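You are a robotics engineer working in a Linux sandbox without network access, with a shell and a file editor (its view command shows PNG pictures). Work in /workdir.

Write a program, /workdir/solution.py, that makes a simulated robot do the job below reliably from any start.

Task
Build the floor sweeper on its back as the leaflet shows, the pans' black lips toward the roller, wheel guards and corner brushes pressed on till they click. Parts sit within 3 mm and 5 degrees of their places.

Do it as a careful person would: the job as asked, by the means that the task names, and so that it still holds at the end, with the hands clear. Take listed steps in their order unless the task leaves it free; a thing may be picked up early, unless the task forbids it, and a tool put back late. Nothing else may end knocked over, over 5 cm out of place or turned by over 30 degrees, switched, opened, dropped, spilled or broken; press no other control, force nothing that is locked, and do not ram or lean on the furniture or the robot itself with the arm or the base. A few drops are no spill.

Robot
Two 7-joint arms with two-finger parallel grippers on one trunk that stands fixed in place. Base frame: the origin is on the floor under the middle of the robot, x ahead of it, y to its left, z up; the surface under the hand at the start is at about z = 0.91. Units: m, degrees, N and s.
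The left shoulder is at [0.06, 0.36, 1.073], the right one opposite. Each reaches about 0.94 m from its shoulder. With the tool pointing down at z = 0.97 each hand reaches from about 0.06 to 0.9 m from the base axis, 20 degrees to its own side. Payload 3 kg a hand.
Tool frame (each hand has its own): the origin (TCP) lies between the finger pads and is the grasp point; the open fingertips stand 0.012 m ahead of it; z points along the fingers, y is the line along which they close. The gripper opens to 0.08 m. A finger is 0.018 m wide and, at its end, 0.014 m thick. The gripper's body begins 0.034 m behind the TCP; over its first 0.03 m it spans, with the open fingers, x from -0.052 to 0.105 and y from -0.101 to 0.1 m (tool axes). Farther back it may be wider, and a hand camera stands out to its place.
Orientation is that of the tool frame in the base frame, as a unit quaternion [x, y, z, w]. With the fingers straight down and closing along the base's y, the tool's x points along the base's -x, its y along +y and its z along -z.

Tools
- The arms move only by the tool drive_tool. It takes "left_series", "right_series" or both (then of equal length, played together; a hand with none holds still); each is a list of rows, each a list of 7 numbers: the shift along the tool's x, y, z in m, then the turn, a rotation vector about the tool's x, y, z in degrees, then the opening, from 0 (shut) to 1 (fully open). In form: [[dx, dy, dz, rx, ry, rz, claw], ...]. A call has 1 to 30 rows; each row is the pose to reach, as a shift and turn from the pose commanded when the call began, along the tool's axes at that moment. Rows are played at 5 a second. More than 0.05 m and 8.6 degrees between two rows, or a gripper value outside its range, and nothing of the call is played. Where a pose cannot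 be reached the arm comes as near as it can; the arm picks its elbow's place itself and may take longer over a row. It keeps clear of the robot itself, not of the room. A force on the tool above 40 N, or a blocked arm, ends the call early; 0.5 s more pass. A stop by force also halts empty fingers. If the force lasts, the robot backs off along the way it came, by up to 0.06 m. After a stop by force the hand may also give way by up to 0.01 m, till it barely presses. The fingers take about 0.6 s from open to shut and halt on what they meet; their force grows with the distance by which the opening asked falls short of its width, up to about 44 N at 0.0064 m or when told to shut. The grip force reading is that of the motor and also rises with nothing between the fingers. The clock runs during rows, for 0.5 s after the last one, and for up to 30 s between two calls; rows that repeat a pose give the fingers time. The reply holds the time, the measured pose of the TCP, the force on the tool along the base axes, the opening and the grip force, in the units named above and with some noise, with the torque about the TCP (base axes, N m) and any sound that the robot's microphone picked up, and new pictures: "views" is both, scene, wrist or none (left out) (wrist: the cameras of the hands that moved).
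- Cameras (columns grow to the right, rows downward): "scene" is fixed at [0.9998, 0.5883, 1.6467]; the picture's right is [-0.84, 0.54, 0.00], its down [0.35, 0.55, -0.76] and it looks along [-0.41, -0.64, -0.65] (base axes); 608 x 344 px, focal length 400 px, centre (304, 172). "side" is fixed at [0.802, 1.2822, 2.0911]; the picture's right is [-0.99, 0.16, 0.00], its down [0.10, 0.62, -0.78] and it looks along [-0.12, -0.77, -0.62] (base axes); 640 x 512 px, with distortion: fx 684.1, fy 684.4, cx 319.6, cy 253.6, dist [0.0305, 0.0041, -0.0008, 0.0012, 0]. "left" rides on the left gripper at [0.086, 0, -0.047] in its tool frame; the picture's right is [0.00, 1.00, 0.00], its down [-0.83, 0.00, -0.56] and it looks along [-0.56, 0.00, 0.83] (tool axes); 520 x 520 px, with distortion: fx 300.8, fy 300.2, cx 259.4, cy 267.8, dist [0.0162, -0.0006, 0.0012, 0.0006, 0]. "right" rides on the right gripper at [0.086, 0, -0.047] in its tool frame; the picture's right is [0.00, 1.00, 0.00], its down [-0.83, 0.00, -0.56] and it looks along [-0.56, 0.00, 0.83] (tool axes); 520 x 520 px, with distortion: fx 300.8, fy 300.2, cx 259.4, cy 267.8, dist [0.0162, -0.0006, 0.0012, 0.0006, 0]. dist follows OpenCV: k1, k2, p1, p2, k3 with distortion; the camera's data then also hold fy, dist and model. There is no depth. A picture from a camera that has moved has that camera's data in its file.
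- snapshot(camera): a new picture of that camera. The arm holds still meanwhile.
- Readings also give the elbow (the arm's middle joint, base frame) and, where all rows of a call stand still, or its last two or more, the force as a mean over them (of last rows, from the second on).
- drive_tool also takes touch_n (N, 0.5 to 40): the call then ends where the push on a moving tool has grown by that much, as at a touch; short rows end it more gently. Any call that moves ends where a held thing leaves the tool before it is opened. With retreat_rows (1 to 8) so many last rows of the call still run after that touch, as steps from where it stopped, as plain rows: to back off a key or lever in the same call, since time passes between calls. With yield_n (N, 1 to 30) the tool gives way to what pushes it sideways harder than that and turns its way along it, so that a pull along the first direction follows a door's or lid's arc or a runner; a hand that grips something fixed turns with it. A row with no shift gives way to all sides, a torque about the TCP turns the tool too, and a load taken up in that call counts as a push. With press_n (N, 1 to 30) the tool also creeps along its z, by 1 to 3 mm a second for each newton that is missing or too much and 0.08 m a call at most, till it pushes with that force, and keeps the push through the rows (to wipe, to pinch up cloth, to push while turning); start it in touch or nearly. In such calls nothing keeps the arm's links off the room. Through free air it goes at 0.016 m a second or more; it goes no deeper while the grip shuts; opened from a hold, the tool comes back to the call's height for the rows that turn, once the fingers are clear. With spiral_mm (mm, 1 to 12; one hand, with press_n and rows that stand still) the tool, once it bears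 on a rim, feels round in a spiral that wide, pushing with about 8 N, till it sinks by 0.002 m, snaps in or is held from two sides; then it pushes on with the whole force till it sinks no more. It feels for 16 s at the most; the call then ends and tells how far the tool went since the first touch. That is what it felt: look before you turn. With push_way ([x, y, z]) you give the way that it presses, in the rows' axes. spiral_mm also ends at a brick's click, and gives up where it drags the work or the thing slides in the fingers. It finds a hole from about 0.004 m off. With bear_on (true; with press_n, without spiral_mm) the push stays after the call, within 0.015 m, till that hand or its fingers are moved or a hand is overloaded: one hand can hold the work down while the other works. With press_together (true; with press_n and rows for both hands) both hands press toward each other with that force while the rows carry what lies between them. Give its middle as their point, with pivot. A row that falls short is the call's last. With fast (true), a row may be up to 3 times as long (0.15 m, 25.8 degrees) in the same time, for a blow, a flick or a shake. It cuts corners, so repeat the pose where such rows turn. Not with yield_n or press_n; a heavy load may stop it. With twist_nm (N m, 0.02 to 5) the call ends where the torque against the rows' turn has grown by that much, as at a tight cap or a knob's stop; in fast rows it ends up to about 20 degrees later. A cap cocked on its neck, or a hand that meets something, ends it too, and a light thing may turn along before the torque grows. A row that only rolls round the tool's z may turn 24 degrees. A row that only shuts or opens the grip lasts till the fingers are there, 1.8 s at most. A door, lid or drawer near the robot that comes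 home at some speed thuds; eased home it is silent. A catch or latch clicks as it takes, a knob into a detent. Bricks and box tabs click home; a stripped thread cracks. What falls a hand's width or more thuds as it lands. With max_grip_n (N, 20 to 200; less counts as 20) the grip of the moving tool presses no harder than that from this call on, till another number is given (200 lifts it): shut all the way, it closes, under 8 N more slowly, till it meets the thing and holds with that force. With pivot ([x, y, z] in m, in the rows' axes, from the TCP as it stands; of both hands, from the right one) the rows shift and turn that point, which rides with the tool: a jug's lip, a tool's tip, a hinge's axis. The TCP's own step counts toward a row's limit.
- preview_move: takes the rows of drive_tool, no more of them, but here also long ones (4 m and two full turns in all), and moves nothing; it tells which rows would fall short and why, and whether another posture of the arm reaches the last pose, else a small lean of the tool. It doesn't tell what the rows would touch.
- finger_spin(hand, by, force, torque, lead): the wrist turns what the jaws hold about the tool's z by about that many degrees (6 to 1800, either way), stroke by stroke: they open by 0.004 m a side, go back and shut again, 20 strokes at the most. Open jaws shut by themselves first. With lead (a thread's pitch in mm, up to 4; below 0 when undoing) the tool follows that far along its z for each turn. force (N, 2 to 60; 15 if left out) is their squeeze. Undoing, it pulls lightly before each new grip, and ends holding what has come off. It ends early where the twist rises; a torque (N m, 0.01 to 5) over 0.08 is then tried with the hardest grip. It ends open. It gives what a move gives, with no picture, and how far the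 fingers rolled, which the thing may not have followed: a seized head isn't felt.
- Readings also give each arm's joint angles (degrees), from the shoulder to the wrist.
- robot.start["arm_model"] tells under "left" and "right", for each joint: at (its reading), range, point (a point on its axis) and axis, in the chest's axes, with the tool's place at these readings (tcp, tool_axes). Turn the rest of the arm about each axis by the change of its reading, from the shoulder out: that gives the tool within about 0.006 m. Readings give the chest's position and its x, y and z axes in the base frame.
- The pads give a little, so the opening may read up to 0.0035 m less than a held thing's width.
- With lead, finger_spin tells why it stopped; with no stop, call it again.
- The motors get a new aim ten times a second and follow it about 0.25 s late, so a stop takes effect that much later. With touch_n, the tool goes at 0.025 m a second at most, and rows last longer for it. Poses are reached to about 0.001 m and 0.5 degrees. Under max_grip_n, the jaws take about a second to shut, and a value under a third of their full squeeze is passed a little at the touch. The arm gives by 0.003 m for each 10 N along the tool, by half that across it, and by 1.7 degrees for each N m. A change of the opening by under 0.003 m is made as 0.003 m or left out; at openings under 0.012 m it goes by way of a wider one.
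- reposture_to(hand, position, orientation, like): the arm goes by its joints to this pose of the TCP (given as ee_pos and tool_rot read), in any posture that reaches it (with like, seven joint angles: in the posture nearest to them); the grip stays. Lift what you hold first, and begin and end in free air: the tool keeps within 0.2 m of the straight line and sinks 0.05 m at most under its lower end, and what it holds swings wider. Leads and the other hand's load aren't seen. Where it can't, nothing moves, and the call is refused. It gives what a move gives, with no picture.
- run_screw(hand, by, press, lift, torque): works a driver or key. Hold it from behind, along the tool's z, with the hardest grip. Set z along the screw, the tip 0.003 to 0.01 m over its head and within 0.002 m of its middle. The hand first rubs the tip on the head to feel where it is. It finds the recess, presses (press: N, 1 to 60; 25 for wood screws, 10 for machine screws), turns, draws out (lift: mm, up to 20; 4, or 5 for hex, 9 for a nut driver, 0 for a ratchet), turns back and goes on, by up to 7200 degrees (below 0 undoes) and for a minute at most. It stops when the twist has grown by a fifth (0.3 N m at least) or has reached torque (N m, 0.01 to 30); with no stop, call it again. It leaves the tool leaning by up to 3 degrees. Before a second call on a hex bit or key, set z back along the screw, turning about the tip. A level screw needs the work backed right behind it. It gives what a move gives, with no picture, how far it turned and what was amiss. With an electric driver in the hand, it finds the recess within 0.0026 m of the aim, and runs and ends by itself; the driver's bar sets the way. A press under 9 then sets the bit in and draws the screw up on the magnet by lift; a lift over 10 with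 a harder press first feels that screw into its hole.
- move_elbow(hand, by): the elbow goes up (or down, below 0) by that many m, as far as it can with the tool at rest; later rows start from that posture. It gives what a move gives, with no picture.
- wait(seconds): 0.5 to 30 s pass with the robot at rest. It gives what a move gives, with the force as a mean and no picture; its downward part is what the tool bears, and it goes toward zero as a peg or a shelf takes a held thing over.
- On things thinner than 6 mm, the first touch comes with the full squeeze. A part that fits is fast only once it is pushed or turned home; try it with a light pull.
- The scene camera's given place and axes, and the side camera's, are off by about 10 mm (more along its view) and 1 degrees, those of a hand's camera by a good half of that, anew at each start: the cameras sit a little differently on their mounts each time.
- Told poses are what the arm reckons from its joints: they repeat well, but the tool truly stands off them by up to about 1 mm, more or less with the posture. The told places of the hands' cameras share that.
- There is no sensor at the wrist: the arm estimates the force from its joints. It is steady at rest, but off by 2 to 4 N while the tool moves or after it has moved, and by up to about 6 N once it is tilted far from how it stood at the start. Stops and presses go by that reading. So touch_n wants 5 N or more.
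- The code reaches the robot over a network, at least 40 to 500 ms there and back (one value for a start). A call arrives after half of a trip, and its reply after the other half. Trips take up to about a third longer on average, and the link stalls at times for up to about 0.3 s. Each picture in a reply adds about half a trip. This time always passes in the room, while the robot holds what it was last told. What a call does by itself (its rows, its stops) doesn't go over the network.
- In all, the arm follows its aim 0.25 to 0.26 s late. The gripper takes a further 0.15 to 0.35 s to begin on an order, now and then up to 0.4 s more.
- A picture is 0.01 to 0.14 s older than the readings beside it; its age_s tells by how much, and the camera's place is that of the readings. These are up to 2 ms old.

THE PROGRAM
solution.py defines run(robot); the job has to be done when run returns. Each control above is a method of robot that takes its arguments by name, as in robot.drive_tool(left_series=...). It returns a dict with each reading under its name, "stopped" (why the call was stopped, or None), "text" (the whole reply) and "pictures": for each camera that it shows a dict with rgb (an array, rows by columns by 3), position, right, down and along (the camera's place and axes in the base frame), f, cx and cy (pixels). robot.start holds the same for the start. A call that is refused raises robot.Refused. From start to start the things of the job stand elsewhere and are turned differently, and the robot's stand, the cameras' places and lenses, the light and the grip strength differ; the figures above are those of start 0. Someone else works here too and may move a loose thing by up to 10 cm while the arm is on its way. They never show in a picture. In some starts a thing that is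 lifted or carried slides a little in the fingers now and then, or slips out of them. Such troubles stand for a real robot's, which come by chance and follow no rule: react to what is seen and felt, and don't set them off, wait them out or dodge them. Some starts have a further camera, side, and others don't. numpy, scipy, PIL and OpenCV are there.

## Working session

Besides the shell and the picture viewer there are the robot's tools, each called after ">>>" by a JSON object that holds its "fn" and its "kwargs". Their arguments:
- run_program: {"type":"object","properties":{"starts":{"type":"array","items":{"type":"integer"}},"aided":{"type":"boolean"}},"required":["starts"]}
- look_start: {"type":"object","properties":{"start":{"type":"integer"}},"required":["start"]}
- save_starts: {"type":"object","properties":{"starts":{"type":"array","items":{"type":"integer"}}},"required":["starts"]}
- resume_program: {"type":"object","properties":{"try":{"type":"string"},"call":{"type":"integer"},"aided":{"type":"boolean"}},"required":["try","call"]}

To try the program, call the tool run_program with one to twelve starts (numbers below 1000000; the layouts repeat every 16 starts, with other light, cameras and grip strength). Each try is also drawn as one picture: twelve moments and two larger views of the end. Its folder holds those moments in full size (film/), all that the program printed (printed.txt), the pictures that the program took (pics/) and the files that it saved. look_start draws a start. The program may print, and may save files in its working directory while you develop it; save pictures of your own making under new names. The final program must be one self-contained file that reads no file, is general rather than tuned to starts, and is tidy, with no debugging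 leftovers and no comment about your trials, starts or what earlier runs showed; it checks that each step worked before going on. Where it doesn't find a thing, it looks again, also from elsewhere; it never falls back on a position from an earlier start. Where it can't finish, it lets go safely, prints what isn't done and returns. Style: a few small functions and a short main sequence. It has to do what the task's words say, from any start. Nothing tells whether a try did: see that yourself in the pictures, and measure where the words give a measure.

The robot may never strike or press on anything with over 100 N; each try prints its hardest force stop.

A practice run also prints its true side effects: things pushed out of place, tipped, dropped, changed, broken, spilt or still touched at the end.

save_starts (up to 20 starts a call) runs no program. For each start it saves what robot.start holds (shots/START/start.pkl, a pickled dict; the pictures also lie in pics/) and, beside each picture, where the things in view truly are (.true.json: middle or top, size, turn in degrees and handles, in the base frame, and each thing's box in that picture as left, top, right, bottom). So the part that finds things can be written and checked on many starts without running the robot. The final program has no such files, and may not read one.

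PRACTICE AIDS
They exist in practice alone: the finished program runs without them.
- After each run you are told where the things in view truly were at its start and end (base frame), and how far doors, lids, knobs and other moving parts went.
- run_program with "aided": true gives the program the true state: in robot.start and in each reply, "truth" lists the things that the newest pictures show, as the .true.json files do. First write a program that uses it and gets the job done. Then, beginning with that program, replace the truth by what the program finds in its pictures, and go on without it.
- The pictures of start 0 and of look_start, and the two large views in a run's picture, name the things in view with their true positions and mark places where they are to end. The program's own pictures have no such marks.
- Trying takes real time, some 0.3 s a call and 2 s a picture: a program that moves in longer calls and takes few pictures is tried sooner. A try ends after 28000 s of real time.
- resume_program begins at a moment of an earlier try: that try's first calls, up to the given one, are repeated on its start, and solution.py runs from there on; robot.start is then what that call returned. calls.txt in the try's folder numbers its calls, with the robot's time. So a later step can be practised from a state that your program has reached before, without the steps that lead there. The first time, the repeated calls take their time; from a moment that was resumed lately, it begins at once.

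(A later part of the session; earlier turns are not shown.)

View /tmp/m171.png

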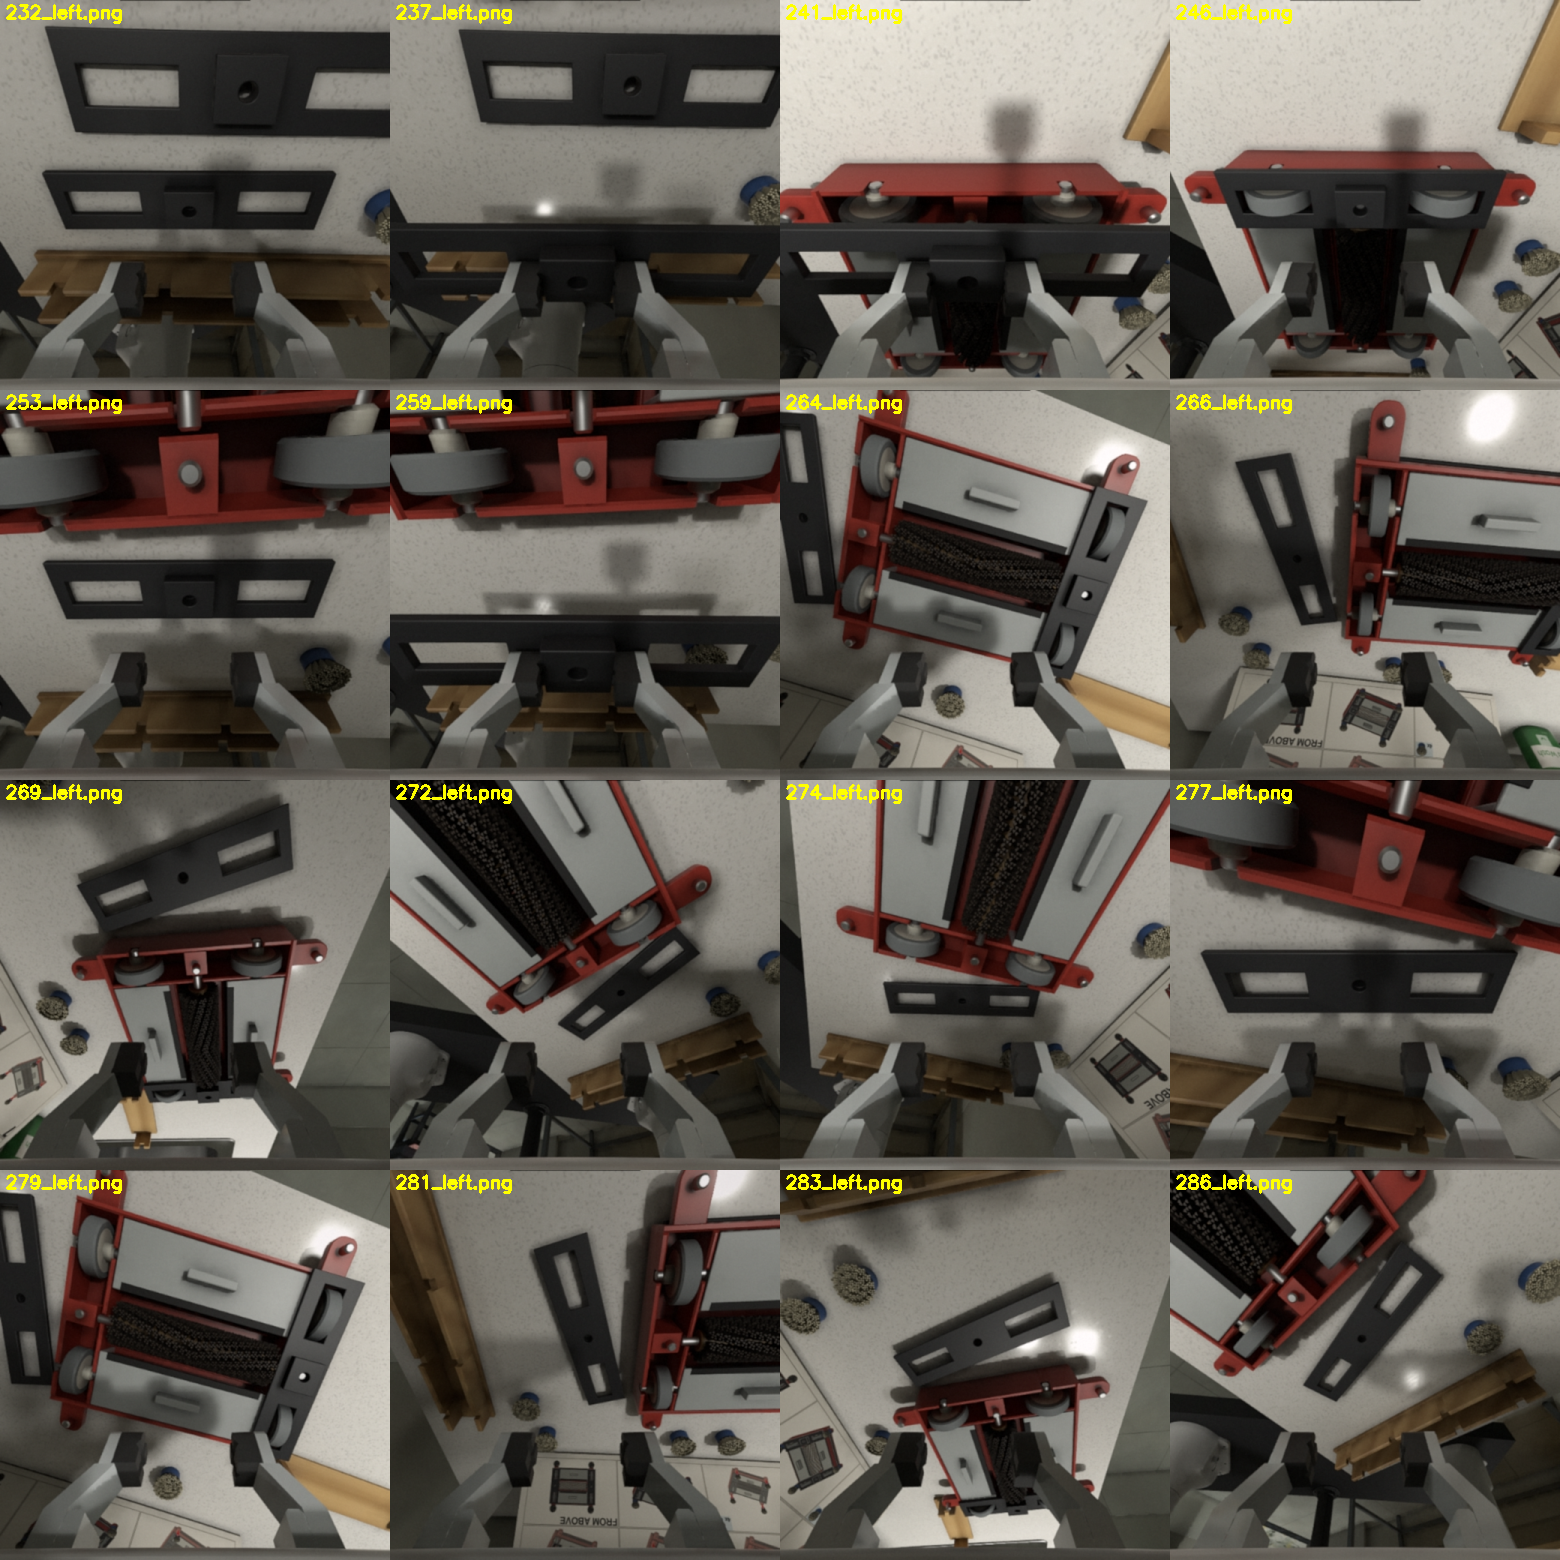

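```bash
cd /workdir && cat src/a_geom.py src/d_arm.py
```

```text
"""Builds the floor sweeper: comb, roller, pans, wheels, wheel guards and corner brushes.

Poses are 4 x 4 matrices in the base frame. Shapes are written in mm, all else is in m.
Parts are found by their colours and then measured by fitting their shapes to the edges
that a hand camera sees: on the counter, again in the fingers, and at last in their places.
"""
import copy
import functools
import itertools
from collections import Counter, namedtuple
from dataclasses import dataclass, field

import cv2
import numpy as np
from scipy.ndimage import uniform_filter1d
from scipy.optimize import least_squares, linear_sum_assignment
from scipy.spatial import ConvexHull
from scipy.spatial.transform import Rotation

MM = 0.001
COUNTER_Z = 0.91


# ---------------------------------------------------------------- poses

def shift(x=0.0, y=0.0, z=0.0):
    pose = np.eye(4)
    pose[:3, 3] = x, y, z
    return pose


def turn(x=0.0, y=0.0, z=0.0):
    """The turn by a rotation vector in degrees."""
    pose = np.eye(4)
    pose[:3, :3] = cv2.Rodrigues(np.radians([x, y, z]))[0]
    return pose


def from_steps(steps):
    """The pose for a shift in m and a rotation vector in degrees."""
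    return shift(*steps[:3]) @ turn(*steps[3:])


def to_steps(pose):
    return np.r_[pose[:3, 3], Rotation.from_matrix(pose[:3, :3]).as_rotvec(degrees=True)]


def inverse(pose):
    return np.linalg.inv(pose)


def moved(pose, points):
    return np.asarray(points) @ pose[:3, :3].T + pose[:3, 3]


def at(pose):
    return pose[:3, 3]


def heading(vector):
    return np.degrees(np.arctan2(vector[1], vector[0]))


def apart(a, b):
    return np.linalg.norm(at(a) - at(b))


def unit(vectors):
    return vectors / np.maximum(np.linalg.norm(vectors, axis=-1, keepdims=True), 1e-12)


def first(entry):
    return entry[0]


def ramp(values, low, high):
    return np.clip((values - low) / (high - low), 0, 1)


# ---------------------------------------------------------------- shapes

class Solid:
    """A convex piece of one material, with points along its edges."""

    def __init__(self, corners_mm, material):
        self.material = material
        self.corners = np.array(corners_mm, float) * MM
        hull = ConvexHull(self.corners)
        self.planes = np.unique(hull.equations.round(6), axis=0)
        self.middle = self.corners.mean(0)
        self.radius = np.linalg.norm(self.corners - self.middle, axis=1).max()
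        self.edges = np.vstack([self._edge_points(hull, a, b) for a in range(len(hull.simplices))
                                for b in hull.neighbors[a] if a < b
                                and hull.equations[a, :3] @ hull.equations[b, :3] < 0.9999])

    def _edge_points(self, hull, a, b):
        """Rows of: point, direction of the edge, and the normals of its two faces."""
        start, end = self.corners[np.intersect1d(hull.simplices[a], hull.simplices[b])]
        count = int(np.clip(np.linalg.norm(end - start) / (2.5 * MM), 1, 40))
        points = start + np.outer((np.arange(count) + 0.5) / count, end - start)
        rest = np.r_[unit(end - start), hull.equations[a, :3], hull.equations[b, :3]]
        return np.c_[points, np.tile(rest, (count, 1))]

    def entry(self, eye, rays):
        """How far along each unit ray the solid begins; infinite where the ray misses it."""
        reach = np.full(len(rays), np.inf)
        way = self.middle - eye
        near = way @ way - (rays @ way) ** 2 < self.radius ** 2
        if near.any():
            slope = rays[near] @ self.planes[:, :3].T
            meet = -(self.planes[:, :3] @ eye + self.planes[:, 3]) / np.where(slope == 0, 1e-12, slope)
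            enters = np.where(slope < 0, meet, -np.inf).max(1)
            leaves = np.where(slope >= 0, meet, np.inf).min(1)
            reach[near] = np.where((enters < leaves) & (enters > 0), enters, np.inf)
        return reach

    def top(self, pose, x, y):
        """The highest z of the solid, set at a pose, over places x, y; minus infinity beside it."""
        a, b, c, d = (self.planes @ inverse(pose)).T
        z = -(np.multiply.outer(x, a) + np.multiply.outer(y, b) + d) / np.where(abs(c) < 1e-6, 1e-6, c)
        upper = z[..., c > -1e-6].min(-1)
        return np.where(upper >= z[..., c <= -1e-6].max(-1), upper, -np.inf)


def box(x, y, z, material):
    """A box; a single number for a side stands for that far either way."""
    spans = [(-span, span) if np.isscalar(span) else span for span in (x, y, z)]
    return Solid(list(itertools.product(*spans)), material)


def lathe(axis, rings, material, middle=(0, 0, 0), sides=32):
    """A round piece about the axis 0, 1 or 2, from rings of (place along it, radius)."""
    angles = np.linspace(0, 2 * np.pi, sides, endpoint=False)
    corners = [(radius * np.cos(a), radius * np.sin(a), place) for place, radius in rings for a in angles]
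    return Solid(np.roll(corners, axis + 1, axis=1) + middle, material)


def mirrored(solids, axis):
    """The solids, and their mirror images across the axis."""
    flip = np.where(np.arange(3) == axis, -1, 1)
    return solids + [Solid(solid.corners / MM * flip, solid.material) for solid in solids]


def pin(x, y, foot):
    """A polished pin, whose side mirrors the red round it."""
    return [lathe(2, [(foot, 3.9), (foot + 8, 3.9)], "red", (x, y, 0), 12),
            lathe(2, [(foot + 8, 4), (foot + 9.4, 3)], "pin", (x, y, 0), 16)]


def housing_shape():
    quarter = [box((86, 90), (4.5, 53.5), (28, 40), "red"), box((86, 90), (62.5, 88), (28, 40), "red"),
               box((121, 125), (62.5, 88), (28, 40), "red"), box((62, 86), (7, 9), (4, 9), "red"),
               box((93, 117), (92, 115), (29, 32), "red"),
               lathe(2, [(29, 12), (32, 12)], "red", (105, 115, 0), 24), *pin(105, 115, 32)]
    side = [box((86, 90), 88, (4, 28), "red"), box((121, 125), 88, (4, 28), "red"),
            box((121, 125), 53.5, (28, 40), "red"), box((96, 121), 10, (4, 40), "red"), *pin(105.5, 0, 40)]
    end = [box(125, (88, 92), (4, 40), "red"), box(86, (26, 29), (4, 13), "red"),
           box(119, (92, 96), (11, 24), "plain")]
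    return [box(125, 92, (0, 4), "red"), *mirrored(mirrored(quarter, 1) + side, 0), *mirrored(end, 1)]


def guard_shape():
    return [*mirrored([box((10, 23.5), 92, (0, 4), "black")], 0), *mirrored([box(10, (83, 92), (0, 4), "black")], 1),
            box(10, 33.3, (0, 4), "black"), box(14, 16.5, (4, 14), "black")]


def pan_shape():
    return [box(85, 28.5, (34, 36), "grey"), *mirrored([box((83, 85), 28.5, (0, 34), "grey")], 0),
            box(83, (26.5, 28.5), (0, 34), "grey"), box(83, (-24, 26.5), (0, 2), "plain"),
            box(21, 3.5, (36, 47.5), "grey"), box(77.5, (-28.6, -21.5), (33.9, 36.2), "black")]


def wheel_shape():
    return [lathe(1, [(-7, 22.5), (-5.5, 24), (5.5, 24), (7, 22.5)], "tyre"),
            lathe(1, [(-7.1, 18), (7.1, 18)], "hub"),
            lathe(1, [(-15, 4.5), (-12.5, 7), (12.5, 7), (15, 4.5)], "hub", sides=16),
            lathe(1, [(-19, 3.5), (19, 3.5)], "pin", sides=16)]


def roller_shape():
    end = [lathe(0, [(74, 10.5), (79, 10.5)], "wood", sides=24), lathe(0, [(79, 4), (92.5, 4)], "vague", sides=12),
           lathe(0, [(92.5, 3.9), (94, 3.9)], "steel", sides=64)]
    return [lathe(0, [(-76.5, 21), (76.5, 21)], "black"), *mirrored(end, 0)]


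LEAFLET_LEAN = 0.5
SHAPES = {
    "housing": housing_shape(),
    "comb": [box(85, 6, (0, 4.5), "yellow"),
             Solid([(x, side * y, z) for x in (-83.7, 83.7) for y, z in ((6, 4.5), (5.75, 9)) for side in (1, -1)], "yellow")],
    "roller": roller_shape(),
    "cradle": [box(94, 26.5, (0, 5), "wood"), *mirrored([box((85, 92), 16, (5, 27), "wood"),
               *mirrored([box((85, 92), (4.5, 16), (27, 34), "wood")], 1)], 0)],
    "pan": pan_shape(),
    "wheel": wheel_shape(),
    "rack": [box(145, 26, (0, 5), "wood"), *mirrored([box(140, (15.5, 21.5), (5, 28), "wood"), *mirrored(
        [box((42.5, 109.5), (15.5, 21.5), (28, 35), "wood"), box((118.5, 140), (15.5, 21.5), (28, 35), "wood")], 0),
        box(33.5, (15.5, 21.5), (28, 35), "wood")], 1)],
    "guard": guard_shape(),
    "brush": [lathe(2, [(0, 11.5), (1.5, 13), (9.5, 13)], "blue", sides=72),
              lathe(2, [(9.5, 11.2), (21, 18), (23, 9)], "bristle")],
    "leaflet": [Solid([(x, y, z) for x in (-216, 216) for y, z in ((0, 0), (270 * LEAFLET_LEAN, 270), (170, 0))], "plain"),
                box(600, (175, 300), (0, 500), "plain")],
    "bottle": [lathe(2, [(0, 40), (170, 40)], "plain", sides=12)],
}


# ---------------------------------------------------------------- arms

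DOWN = turn(y=180)
OPEN = 0.08
STRETCH = 0.7185  # from shoulder to wrist
FELL_SHORT = "it fell short"
HAND = [Solid([(a * x, b * y, z) for x, y, z in ((15, 93, -34.5), (18, 98, -37), (19, 101, -43), (22, 102, -70), (32, 100, -110))
               for a in (1, -1) for b in (1, -1)], "vague"),
        box((-52, -20), 17, (-80, -42), "vague"), box((70, 107), 16, (-84, -47), "vague")]


@functools.cache
def fingers(width, margin=0.0):
    """The two fingers at an opening, in the tool's frame."""
    inner = width / MM / 2
    rings = [(12 + margin, 9, 14), (-5, 9, 14.5), (-20, 11, 22), (-36, 11, 25)]
    return mirrored([Solid([(side * (half + margin), y, z) for z, half, thick in pair for side in (1, -1)
                            for y in (inner - margin, inner + thick + margin)], "vague")
                     for pair in itertools.pairwise(rings)], 1)


def skin(solids):
    """Points on the edges of solids, and on their faces toward z."""
    x, y = np.mgrid[-110:110:7, -110:110:7].reshape(2, -1) * MM
    points = np.vstack([rows for s in solids for rows in (s.corners, s.edges[::2, :3], np.c_[x, y, s.top(np.eye(4), x, y)])])
    return points[np.isfinite(points[:, 2])]


@functools.cache
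def jaws_skin(width):
    return skin(fingers(width))


HAND_SKIN = skin(HAND)


def stance(point, yaw, lean=(0, 0, 0)):
    """A tool's pose: a yaw, 0 with the camera toward -x, then a lean from straight down as a rotation vector."""
    return shift(*point) @ turn(z=yaw) @ turn(*lean) @ DOWN


def yaw_and_lean(pose):
    axis = np.cross([0, 0, -1], pose[:3, 2])
    lean = unit(axis) * np.degrees(np.arctan2(np.linalg.norm(axis), -pose[2, 2]))
    yaw = heading((turn(*-lean) @ pose @ DOWN)[:3, 0])
    return yaw, moved(turn(z=-yaw), lean)


class Arm:
    def __init__(self, robot, side):
        self.robot, self.side = robot, side
        self.outward = 1 if side == "left" else -1
        self.shoulder = np.add(robot.start["chest position"], robot.start["arm_model"][side]["point"][1])
        self.read(robot.start)
        self.aim, self.opening, self.heard = self.pose, OPEN, ""
        self.told_mount = inverse(self.pose) @ camera_pose(robot.start["pictures"][side])
        self.mount = self.told_mount
        self.load, self.held, self.span, self.origin = None, None, None, None

    def read(self, reply):
        self.pose = shift(*reply[self.side + "_ee_pos"])
        self.pose[:3, :3] = Rotation.from_quat(reply[self.side + "_tool_rot"]).as_matrix()
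        self.width = reply[self.side + "_width"]
        self.reply = reply

    def holds(self):
        return self.load is not None and 0.6 < self.width / (self.span * MM) < 1.4

    def body(self):
        """Points on the hand and on what it holds, in the tool's frame."""
        load = [moved(self.held, solid.edges[:, :3]) for solid in SHAPES[self.load.kind]] if self.load else []
        return np.vstack([HAND_SKIN, jaws_skin(round(self.width, 3)), *load])

    def wrist(self, poses):
        """For poses: the wrist's distance from the shoulder, and the last joint's angle from its middle."""
        x, y, z = np.einsum("...ij,...i->j...", poses[..., :3, :3], poses[..., :3, 3] - self.shoulder)
        return np.hypot(np.hypot(x, y) - 0.088, z - 0.207), (heading((-x, -y)) - 180 + 45 * self.outward) % 360 - 180

    def reaches(self, poses):
        distance, twist = self.wrist(poses)
        return (0.235 < distance) & (distance < STRETCH) & (abs(twist) < 154)

    def drawn_to(self, pose, nearest=0.0):
        """The pose, shifted level toward or away from the shoulder as far as the arm's length asks."""
        outward = unit((at(pose) - self.shoulder) * (1, 1, 0))
        for _ in range(4):
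            distance = self.wrist(pose)[0]
            pose = shift(*outward * (np.clip(distance, nearest, STRETCH - 0.2 * MM) - distance)) @ pose
        return pose

    def between(self, start, goal, pace):
        """Poses along the straight way to the goal, turning the way that the last joint allows."""
        (yaw_a, lean_a), (yaw_b, lean_b) = yaw_and_lean(start), yaw_and_lean(goal)
        swing = heading(at(goal) - self.shoulder) - heading(at(start) - self.shoulder)
        rough = self.wrist(goal)[1] - self.wrist(start)[1] + swing
        spin = rough + (yaw_b - yaw_a - rough + 180) % 360 - 180
        count = int(max(apart(start, goal) / pace, (abs(spin) + np.linalg.norm(lean_b - lean_a)) / 7.5)) + 1
        return [stance(at(start) + k * (at(goal) - at(start)), yaw_a + k * spin, lean_a + k * (lean_b - lean_a))
                for k in np.arange(1, count + 1) / count]

    def path(self, *poses, pace=0.04):
        return [pose for a, b in itertools.pairwise(poses) for pose in self.between(a, b, pace)]

    def play(self, poses, **options):
        """Drives through poses, a row for each. Returns why it did not get to the end, or None."""
        patience = 0 if "press_n" in options else 2
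        while poses:
            origin, batch, poses = inverse(self.aim), self.between(self.aim, poses[0], 0.045) + poses[1:22], poses[22:]
            rows = [[*to_steps(origin @ pose).tolist(), self.opening / OPEN] for pose in batch]
            self.read(self.robot.drive_tool(**{self.side + "_series": rows}, **options))
            self.heard += str(self.reply.get("heard", ""))
            miss = to_steps(inverse(batch[-1]) @ self.pose)
            off = max(np.linalg.norm(miss[:3]) / (1.5 * MM), np.linalg.norm(miss[3:]))
            stopped = self.reply["stopped"]
            # Rows count from the commanded pose, which is not told; it lies between the asked and the measured one.
            self.aim = self.pose if stopped or off > 1 else batch[-1] @ from_steps(0.4 * miss)
            if stopped or off > 3 and not patience:
                return stopped or FELL_SHORT
            if off > 3:
                note("short", from_steps(miss))
                poses, patience = batch[-1:] + poses, patience - 1
        return None

    def move(self, *goals, pace=0.04, **options):
        return self.play(self.path(self.aim, *goals, pace=pace), **options)

    def press(self, force, slide=(0, 0, 0), **options):
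        """Pushes straight down with a force, and may slide meanwhile."""
        poses = [shift(*np.multiply(slide, k)) @ self.aim for k in np.linspace(0, 1, 20 if any(slide) else 10)]
        return self.play(poses, press_n=force, push_way=(-self.aim[2, :3]).tolist(), **options)

    def grip(self, opening):
        self.opening = opening
        self.play([self.aim] * 2)

    def view(self, picture):
        margin = 8 if self.mount is self.told_mount else 1.5
        tool = camera_pose(picture) @ inverse(self.told_mount)
        return View(picture, tool @ self.mount, tool, [(fingers(round(self.width, 3), margin), tool)])

    def look(self):
        view = self.view(self.robot.snapshot(camera=self.side)["pictures"][self.side])
        if self.load:
            self.load.pose = view.tool @ self.held
        return view

    def tucked(self, bearing):
        """A pose over everything and near the shoulder, in a direction from it."""
        return stance(self.shoulder + moved(turn(z=bearing), (0.32, 0, 0.02)), bearing)

    def parked(self):
        return self.tucked(70 * self.outward)

    def is_wound(self):
        """Whether the first joint has gone the long way round, which raising the elbow of the tucked arm undoes."""
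        return abs(self.reply[self.side + "_joint angles"][0]) > 140

    def raise_elbow(self):
        self.read(self.robot.move_elbow(hand=self.side, by=0.3))
        note("unwound", self.side, self.reply[self.side + "_joint angles"], inverse(self.aim) @ self.pose, self.reply["stopped"])
        self.aim = self.pose
```

```bash
cd /workdir && cat src/e_plan.py; sed -n 1,200p src/f_bench.py
```

```text
# ---------------------------------------------------------------- the parts and how to hold them

class Trouble(Exception):
    """A step went wrong in a way that calls for a new look and a new try."""


@dataclass(eq=False)
class Thing:
    """Something on the counter; seat is its pose in the housing's frame once it is built in."""
    kind: str
    pose: np.ndarray
    seat: np.ndarray = None
    clicked: bool = False
    lifted: bool = False
    fell: bool = False
    tried: list = field(default_factory=list)  # the arms that have gone for it, with the tool's pose


class Relief:
    """How high things stand on the counter round the housing, on a millimetre grid."""

    def __init__(self, housing, things):
        self.to_grid = shift(0.75, 0.5) @ turn(z=-heading(housing[:3, 0])) @ shift(*-at(housing)[:2], -COUNTER_Z)
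        heights = np.zeros((1100, 1500), np.float32)
        for solids, pose in things:
            for solid in solids:
                cells = np.clip(moved(self.to_grid @ pose, solid.corners)[:, 1::-1] / MM, 0, np.subtract(heights.shape, 1))
                area = tuple(slice(int(low), int(high) + 1) for low, high in zip(cells.min(0), cells.max(0)))
                y, x = np.mgrid[area] * MM
                heights[area] = np.maximum(heights[area], solid.top(self.to_grid @ pose, x, y))
        self.swollen = [cv2.dilate(heights, cv2.getStructuringElement(cv2.MORPH_ELLIPSE, (n, n))) for n in (3, 11)]

    def room(self, pose, points):
        """How far points at a pose are above everything, if that were 1 mm wider, and if it were 5 mm wider."""
        x, y, z = moved(self.to_grid @ pose, points).T
        rows, columns = np.clip(y / MM + 0.5, 0, 1099).astype(int), np.clip(x / MM + 0.5, 0, 1499).astype(int)
        return [(z - heights[rows, columns]).min() for heights in self.swollen]

    def rest(self, spots, points):
        """For spots on the counter, how high a body with these points round its middle comes to rest over each."""
        cells = (moved(self.to_grid, spots)[:, None, :2] + (points @ self.to_grid[:3, :3].T)[:, :2]) / MM
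        return (sample(self.swollen[0], cells) - points[:, 2]).max(1)


def seats(xs, ys, z, yaw=0):
    return [shift(x * MM, y * MM, z * MM) @ turn(z=yaw) for x in xs for y in ys]


def up_to(limit, step):
    return np.arange(-limit, limit + step / 2, step)


ENDS = (turn(z=0), turn(z=180))


@dataclass
class Kind:
    """How a kind of part is held and where it goes; in mm and degrees in its own frame."""
    seats: list  # its places in the housing's frame
    depth: float  # how far above its seat it can first meet the housing
    perch: float  # how far above its seat it stays at the least if it has missed the way in
    ends: tuple  # two points of it that tell whether it is down
    width: float  # what the fingers close on, along its y
    tips: float  # how low the fingertips may go
    twins: tuple = ENDS  # turns that leave it looking the same
    offsets: tuple = (0,)  # places along its x where it may be held
    leans: tuple = (0,)  # turns of the tool about its y
    rolls: tuple = (0,)  # turns of the tool about its x, which the closing fingers make it follow
    clicks: bool = False


LONG = ((-85, 0, 0), (85, 0, 0))
KINDS = {
    "comb": Kind(seats([0], [0], 4), 36, 3.5, LONG, 11.5, 1.5, ENDS, up_to(80, 10), up_to(40, 5), up_to(12, 2)),
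    "roller": Kind(seats([0], [0], 34.5), 10, 7.5, LONG, 41.5, -8, ENDS, up_to(60, 15), up_to(40, 5), up_to(42, 1)),
    "pan": Kind(seats([0], [58.5], 4) + seats([0], [-58.5], 4, 180), 36, 5, LONG, 7.5, 37.5,
                ENDS[:1], up_to(10, 10), up_to(30, 5), up_to(6, 3)),
    "wheel": Kind(seats([-105.5, 105.5], [58, -58], 32, 90), 15, 6.5, ((0, -17, 0), (0, 17, 0)), 14, 10,
                  tuple(end @ turn(y=a) for end in ENDS for a in up_to(30, 15))),
    "guard": Kind(seats([-105.5, 105.5], [0], 40), 16, 6.5, ((0, -40, 0), (0, 40, 0)), 32.5, 5.5,
                  leans=up_to(20, 10), clicks=True),
    "brush": Kind(seats([-105, 105], [115, -115], 32), 9, 6.5, ((0, 0, 0), (0, 0, 0)), 35, 8.5,
                  tuple(turn(z=a) for a in range(0, 360, 15)), leans=up_to(30, 10), clicks=True),
}
LEDGES = seats([-105.5, 105.5], [30, -30], 40)  # where the comb can lie across the walls for a new grip
SPARE = 7 * MM
HOVER = 55 * MM

# Fingers that close on a part askew, or off its middle, move it on the counter: by so many degrees and mm.
Nudge = namedtuple("Nudge", "skew rake")
NO_NUDGE = Nudge(0, 0)
NUDGES = [[NO_NUDGE], [Nudge(0, rake) for rake in (22, -22)], [Nudge(skew, 0) for skew in (15, -15)],
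          [Nudge(skew, rake) for skew in (10, -10) for rake in (0, 12, -12)], [Nudge(skew, 0) for skew in (20, -20)]]

# A plan takes a part as if it were turned by twin, with the tool at grasp in that frame, to a target in the
# housing's frame, or with none to a free spot. With a nudge, it only moves the part to where it can be taken so.
Plan = namedtuple("Plan", "cost arm part width twin grasp target nudge", defaults=[None] * 6 + [NO_NUDGE])
NO_PLAN = Plan(np.inf)


def opening_for(width, nudge=NO_NUDGE):
    return round((width + abs(nudge.skew) / 2 + 2 * abs(nudge.rake)) * MM + SPARE, 3)


def gap(kind, pose, other):
    """How far the ends of a part at one pose are from its ends at another, as two vectors."""
    ends = np.array(KINDS[kind].ends) * MM
    return min((moved(pose, ends) - moved(other, way) for way in (ends, ends[::-1])), key=np.linalg.norm)


def about(point, rotation):
    return shift(*point) @ rotation @ shift(*-np.array(point))


@functools.cache
def grasps(kind):
    """The ways to hold a part, as (cost, the tool's pose in the part's frame), the plainest first."""
    spec, ways = KINDS[kind], []
    for offset, lean, end, higher in itertools.product(spec.offsets, spec.leans, ENDS, (0, 1.5, 3, 4.5)):
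        pose = turn(y=lean) @ end @ DOWN
        height = spec.tips + higher - moved(pose, [(-9, 0, 12), (9, 0, 12)])[:, 2].min()
        ways.append((abs(offset) / 20 + abs(lean) / 10 + higher ** 2 / 6, shift(offset * MM, 0, height * MM) @ pose))
    return sorted(ways, key=first)


@functools.cache
def ways_round(kind, offset, nudge):
    """The turns of a part that the fingers may take it as having, and their costs."""
    spec, is_round = KINDS[kind], kind == "roller"
    point = (offset, 0, 0 if is_round else (spec.tips + 4) * MM)
    push = shift(y=nudge.rake * MM) @ turn(z=nudge.skew)
    turns = [twin @ about(point, push @ turn(x=roll)) for twin in spec.twins for roll in spec.rolls]
    return np.array(turns), np.tile(np.abs(spec.rolls) / (20 if is_round else 4), len(spec.twins))


def hazard(pose, jaws, relief):
    """How near the hand comes to things at a pose and on its way there; infinite if it would meet them."""
    hand, wide_hand = np.min([relief.room(pose @ shift(z=-back), HAND_SKIN) for back in (0, 0.02, HOVER)], axis=0)
    tips, wide_tips = relief.room(pose, jaws) if hand > 0.7 * MM else (0, 0)
    return 8 * MM / hand + (wide_hand < 0) + 0.5 * (wide_tips < 0) if tips > 0.7 * MM else np.inf


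def easiest(arm, poses, costs, limit, jaws, relief):
    """Of some poses with their costs, the least awkward one that stays under a limit, as (cost, index)."""
    distance, twist = arm.wrist(poses)
    costs = costs + (twist / 150) ** 2 + 3 * (1 + poses[:, 2, 2]) + ramp(distance, 0.7, 0.72)
    costs += 3 * ~arm.reaches(shift(z=HOVER) @ poses)
    costs[~(arm.reaches(poses) & arm.reaches(poses @ shift(z=-0.01)))] = np.inf
    best = np.inf, 0
    for index in np.argsort(costs):
        if costs[index] >= min(best[0], limit):
            break
        best = min(best, (costs[index] + hazard(poses[index], jaws, relief), index))
    return best


def staleness(part, arm, poses):
    """A cost for tool poses that are like those with which an arm has gone for a part before."""
    return 1.5 * sum(abs(poses - pose).max((1, 2)) < 0.3 for hand, pose in part.tried if hand is arm)


def plan(bench, part, targets, relief, nudge=NO_NUDGE):
    """The best arm and grasp to take a part from where it lies to one of the targets."""
    best, width = NO_PLAN, KINDS[part.kind].width
    jaws = jaws_skin(opening_for(width, nudge))
    places = np.array([target @ twin for target in targets for twin in KINDS[part.kind].twins])
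    for (cost, grasp), arm in itertools.product(grasps(part.kind), bench.arms):
        turns, costs = ways_round(part.kind, grasp[0, 3], nudge)
        cost += 0.7 * (arm is not bench.active)
        if cost < best.cost:
            poses = part.pose @ turns @ grasp
            cost, take = easiest(arm, poses, cost + costs + staleness(part, arm, poses), best.cost, jaws, relief)
        if cost < best.cost:
            cost, place = easiest(arm, bench.housing.pose @ places @ grasp, cost, best.cost, jaws, relief)
        if cost < best.cost:
            best = Plan(cost, arm, part, width, turns[take], grasp, places[place], nudge)
    return best


def free_seats(bench, kind):
    taken = [part.seat for part in bench.all(kind) if part.seat is not None]
    return [seat for seat in KINDS[kind].seats if all(apart(seat, other) > 0.01 for other in taken)]


def plan_fitting(bench, parts):
    """The best move for one of some like parts: straight to a seat, else by way of a ledge or a nudge."""
    kind, reliefs = parts[0].kind, [(part, bench.relief(part)) for part in parts]
    ways = [[plan(bench, part, [seat], relief) for seat in free_seats(bench, kind)] for part, relief in reliefs]
    rows, columns = linear_sum_assignment([[min(way.cost, 100) for way in row] for row in ways])
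    best = min((ways[row][column] for row, column in zip(rows, columns)), key=first)
    for (part, relief), nudges in itertools.product(reliefs, NUDGES):
        if best is NO_PLAN:
            targets = LEDGES if kind == "comb" else free_seats(bench, kind)
            best = min((plan(bench, part, targets, relief, nudge) for nudge in nudges
                        if opening_for(KINDS[kind].width, nudge) <= OPEN), key=first, default=NO_PLAN)
    return best


# ---------------------------------------------------------------- the bench

CRUISE = 74 * MM
CEILING = COUNTER_Z + 0.18


def raised(arm, pose, body=None):
    """The pose, lifted until the hand and its load pass over all parts."""
    lowest = moved(pose, arm.body() if body is None else body)[:, 2].min()
    return arm.drawn_to(shift(z=max(COUNTER_Z + CRUISE - lowest, 0)) @ pose)


class Bench:
    """What is known of the counter, and the arms that work at it."""

    def __init__(self, robot):
        self.robot = robot
        self.arms = [Arm(robot, side) for side in ("left", "right")]
        self.active = None
        self.housing = Thing("housing", None)
        self.things = [self.housing]
        self.astray = []  # parts that have to be found anew, with their last known poses

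    def all(self, kind):
        return [thing for thing in self.things if thing.kind == kind]

    def solids(self, *but):
        return [(SHAPES[thing.kind], thing.pose) for thing in self.things if thing not in but]

    def relief(self, *but):
        return Relief(self.housing.pose, self.solids(*but, *(arm.load for arm in self.arms)))

    def ground(self, *but):
        """The relief where parts can lie; without the bottle, which is taken wider than it is."""
        return self.relief(*but, *self.all("bottle"))

    def set_housing(self, pose):
        self.housing.pose = pose
        for thing in self.things:
            if thing.seat is not None:
                thing.pose = pose @ thing.seat

    def mislay(self, part):
        if part in self.things and part.seat is None:
            self.things.remove(part)
            self.astray.insert(0, part)

    def by_turn(self):
        return sorted(self.arms, key=lambda arm: arm is not self.active)

    def use(self, arm):
        """Makes room for an arm by parking the other."""
        if self.active not in (None, arm):
            self.travel(self.active, self.active.parked())
        self.active = arm

    def route(self, arm, goal):
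        """Poses that rise, pass over the parts and clear of tall things, and come down at the goal."""
        body, relief, frame = arm.body(), self.relief(), self.housing.pose

        def drawn_in(pose, x=None):
            u, v, w = moved(inverse(frame), at(pose))
            return shift(*moved(frame, (u if x is None else x, min(v, -0.03), w)) - at(pose)) @ pose

        start, end, routes = raised(arm, arm.aim), raised(arm, goal), []
        straight, pace = arm.path(start, end), 0.012 if arm.load else 0.04
        bowed = arm.drawn_to(straight[len(straight) // 2], 0.32)
        for stops in ([], [bowed], [drawn_in(start)], [drawn_in(end)], [drawn_in(start), drawn_in(end)],
                      [drawn_in(start, 0)], [drawn_in(end, 0)], [drawn_in(start, 0), drawn_in(end, 0)]):
            poses = np.array([raised(arm, pose, body) for pose in arm.path(start, *stops, end, pace=pace)])
            room = min(min(relief.room(pose, body)[1] for pose in poses), 10 * MM)
            cramped = (arm.wrist(poses)[0] < min(0.29, arm.wrist(start)[0], arm.wrist(end)[0]) - MM).sum()
            routes.append((room - 10 * MM * (~arm.reaches(poses)).sum() - 0.3 * MM * cramped, list(poses)))
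            if routes[-1][0] >= 10 * MM:
                break
        return arm.path(arm.aim, start) + max(routes, key=first)[1] + arm.path(end, goal)

    def travel(self, arm, goal):
        stopped = arm.play(self.route(arm, goal))
        if stopped == FELL_SHORT or not stopped and arm.is_wound():
            note("stuck", inverse(goal) @ arm.pose, arm.reply["text"])
            arm.play(self.route(arm, arm.tucked(heading(at(arm.pose) - arm.shoulder))))
            arm.raise_elbow()
            stopped = arm.play(self.route(arm, goal))
        if stopped:
            note("stuck", inverse(goal) @ arm.pose, arm.reply["text"])
            raise Trouble(f"the {arm.side} arm was stopped on its way: {stopped}")

    def vantage(self, arm, target, turns, pitches, height=0.17):
        """The first free pose from which a hand's camera sees the target, or None."""
        relief, toward = self.relief(), heading(target - arm.shoulder)
        for pitch, yaw in itertools.product(pitches, turns):
            pose = stance((0, 0, 0), toward + yaw, (0, -pitch, 0))
            eye, sight = moved(pose, at(arm.mount)), moved(pose, (-0.45, 0, 0.89))
            pose = shift(*target - eye + sight * (COUNTER_Z + height + eye[2] - target[2]) / sight[2]) @ pose
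            if arm.reaches(pose) and relief.room(pose, arm.body())[1] > 0.03:
                return pose
        return None

    def inspect(self, arm, target, turns=(0, 40, -40), pitches=(-20, -10, 0, 10, 20, 30), height=0.17):
        """A list with a view of the target, which is empty if the arm cannot get one."""
        pose = self.vantage(arm, target, turns, pitches, height)
        if pose is None:
            return []
        self.use(arm)
        self.travel(arm, pose)
        return [arm.look()]


# ---------------------------------------------------------------- the first look round

# Turns and leans of the hand for views of the housing; the spare ones serve where few of the others can be reached.
ROUND_HOUSING = [(0, -15), (0, 15), (-60, -10), (-110, -10), (30, 10), (70, -25), (110, -10), (150, -10)]
SPARE_VIEWS = [(60, 20), (90, 5), (-60, 20)]


def spot_housing(view, frame, size, cell):
    """How surely a view shows the housing round a frame, and its rough pose, with its y away from the robot."""
    merit, pose = search([view], MARKS["housing"], frame, size, range(0, 180, 3), 1, cell)[0]
    return merit, pose if pose[:2, 1] @ at(pose)[:2] > 0 else pose @ turn(z=180)


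def glimpse_housing(bench):
    """A first guess at the housing's pose, from the fixed camera."""
    picture = bench.robot.snapshot(camera="scene")["pictures"]["scene"]
    return spot_housing(View(picture, camera_pose(picture)), shift(0.55, 0, COUNTER_Z), (0.6, 0.9), 8 * MM)[1]


def circle_housing(bench, arm):
    """Views of the housing from several sides, and its rough pose. Guesses anew while the hand's camera sees none."""
    views, housing = [], bench.housing.pose
    for yaw, pitch in ROUND_HOUSING + SPARE_VIEWS:
        if (yaw, pitch) in SPARE_VIEWS and len(views) > 4:
            break
        target = moved(housing, (0, 0, 0.03))
        yaw += heading(housing[:3, 1]) - heading(target - arm.shoulder)
        for view in bench.inspect(arm, target, [yaw], [pitch], 0.175):
            if not views:
                merit, housing = spot_housing(view, housing, (0.3, 0.3), 4 * MM)
            if merit > 0.3:
                views.append(view)
            else:
                housing = glimpse_housing(bench)
    return views, housing


def solve_mount(arm, views, fits, housing):
    """The camera's mount and the housing's pose that agree best with fits from several sides, and the errors."""
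    corners = np.array([(x, y, 0.04) for x in (-0.1, 0.1) for y in (-0.1, 0.1)])
    seen = [moved(inverse(view.camera) @ found.pose, corners) for view, found in zip(views, fits)]

    def poses(x):
        return arm.told_mount @ from_steps(x[:6]), housing @ shift(*x[6:8]) @ turn(z=x[8])

    def errors(x):
        mount, pose = poses(x)
        return np.array([moved(v.tool @ mount, points) - moved(pose, corners) for v, points in zip(views, seen)]) / MM

    x = least_squares(lambda x: np.r_[errors(x).ravel(), x[:3] / 0.01, x[3:6]], np.zeros(9), loss="cauchy",
                      x_scale=[MM] * 3 + [0.1] * 3 + [MM] * 2 + [0.1]).x
    return *poses(x), np.sqrt((errors(x) ** 2).mean((1, 2)))


def calibrate(bench, arm):
    """Measures how a hand's camera sits, from views of the housing. Returns them, or none if they disagree."""
    (views, housing), shape = circle_housing(bench, arm), SHAPES["housing"]
    if len(views) < 3:
        return []
    guesses = [search([view], MARKS["housing"], housing, (0.22, 0.22), up_to(8, 2), 1, 4 * MM)[0][1] for view in views]
    fits = [fit([v], shape, guess, (10, 10, 10, 1.5, 1.5, 3), windows=(20, 14, 10, 6, 3, 2)) for v, guess in zip(views, guesses)]
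    for _ in range(2):
        good = [k for k in range(len(fits)) if fits[k].score > 0.75 * max(found.score for found in fits)]
        arm.mount, housing, errors = solve_mount(arm, [views[k] for k in good], [fits[k] for k in good], housing)
        views = [arm.view(view.picture) for view in views]
        fits = [fit([view], shape, housing, (3, 3, 3, 1, 1, 1), windows=(8, 5, 3, 2)) for view in views]
    note("calibrated", arm, housing, errors, fits)
    if len(errors) < 3 or np.median(errors) > 1 or np.median([found.score for found in fits]) < 0.6:
        arm.mount = arm.told_mount
        return []
    bench.set_housing(housing)
    return views


# Where a thing's own frame lies from the frame of its marks, and the step between the turns that are tried.
RESTS = {"roller": [shift(z=21 * MM)], "pan": [end @ shift(y=25 * MM) for end in ENDS]}
YAW_STEPS = {"comb": 3, "pan": 3, "rack": 4, "cradle": 4, "guard": 5, "roller": 6, "brush": 180}
HOLDERS = {"rack": [("wheel", place) for place in seats((-114, -38, 38, 114), [0], 32)], "cradle": [("roller", shift(z=30 * MM))]}
FLAT = (5, 5, 0.4, 0.3, 0.3, 4)
SNUG = (2, 2, 1, 0.5, 0.5, 1.5)
NEARBY = grid(x=up_to(12, 1.5), y=up_to(12, 1.5), yaw=up_to(6, 1.5))
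CLOSE = grid(x=up_to(3, 1), y=up_to(3, 1))


def doubt_of(kind, doubt):
    """A doubt without the turn that leaves a round part as it is."""
    axis = {"roller": 3, "wheel": 4, "brush": 5}.get(kind)
    return [0.01 if k == axis else value for k, value in enumerate(doubt)]
```

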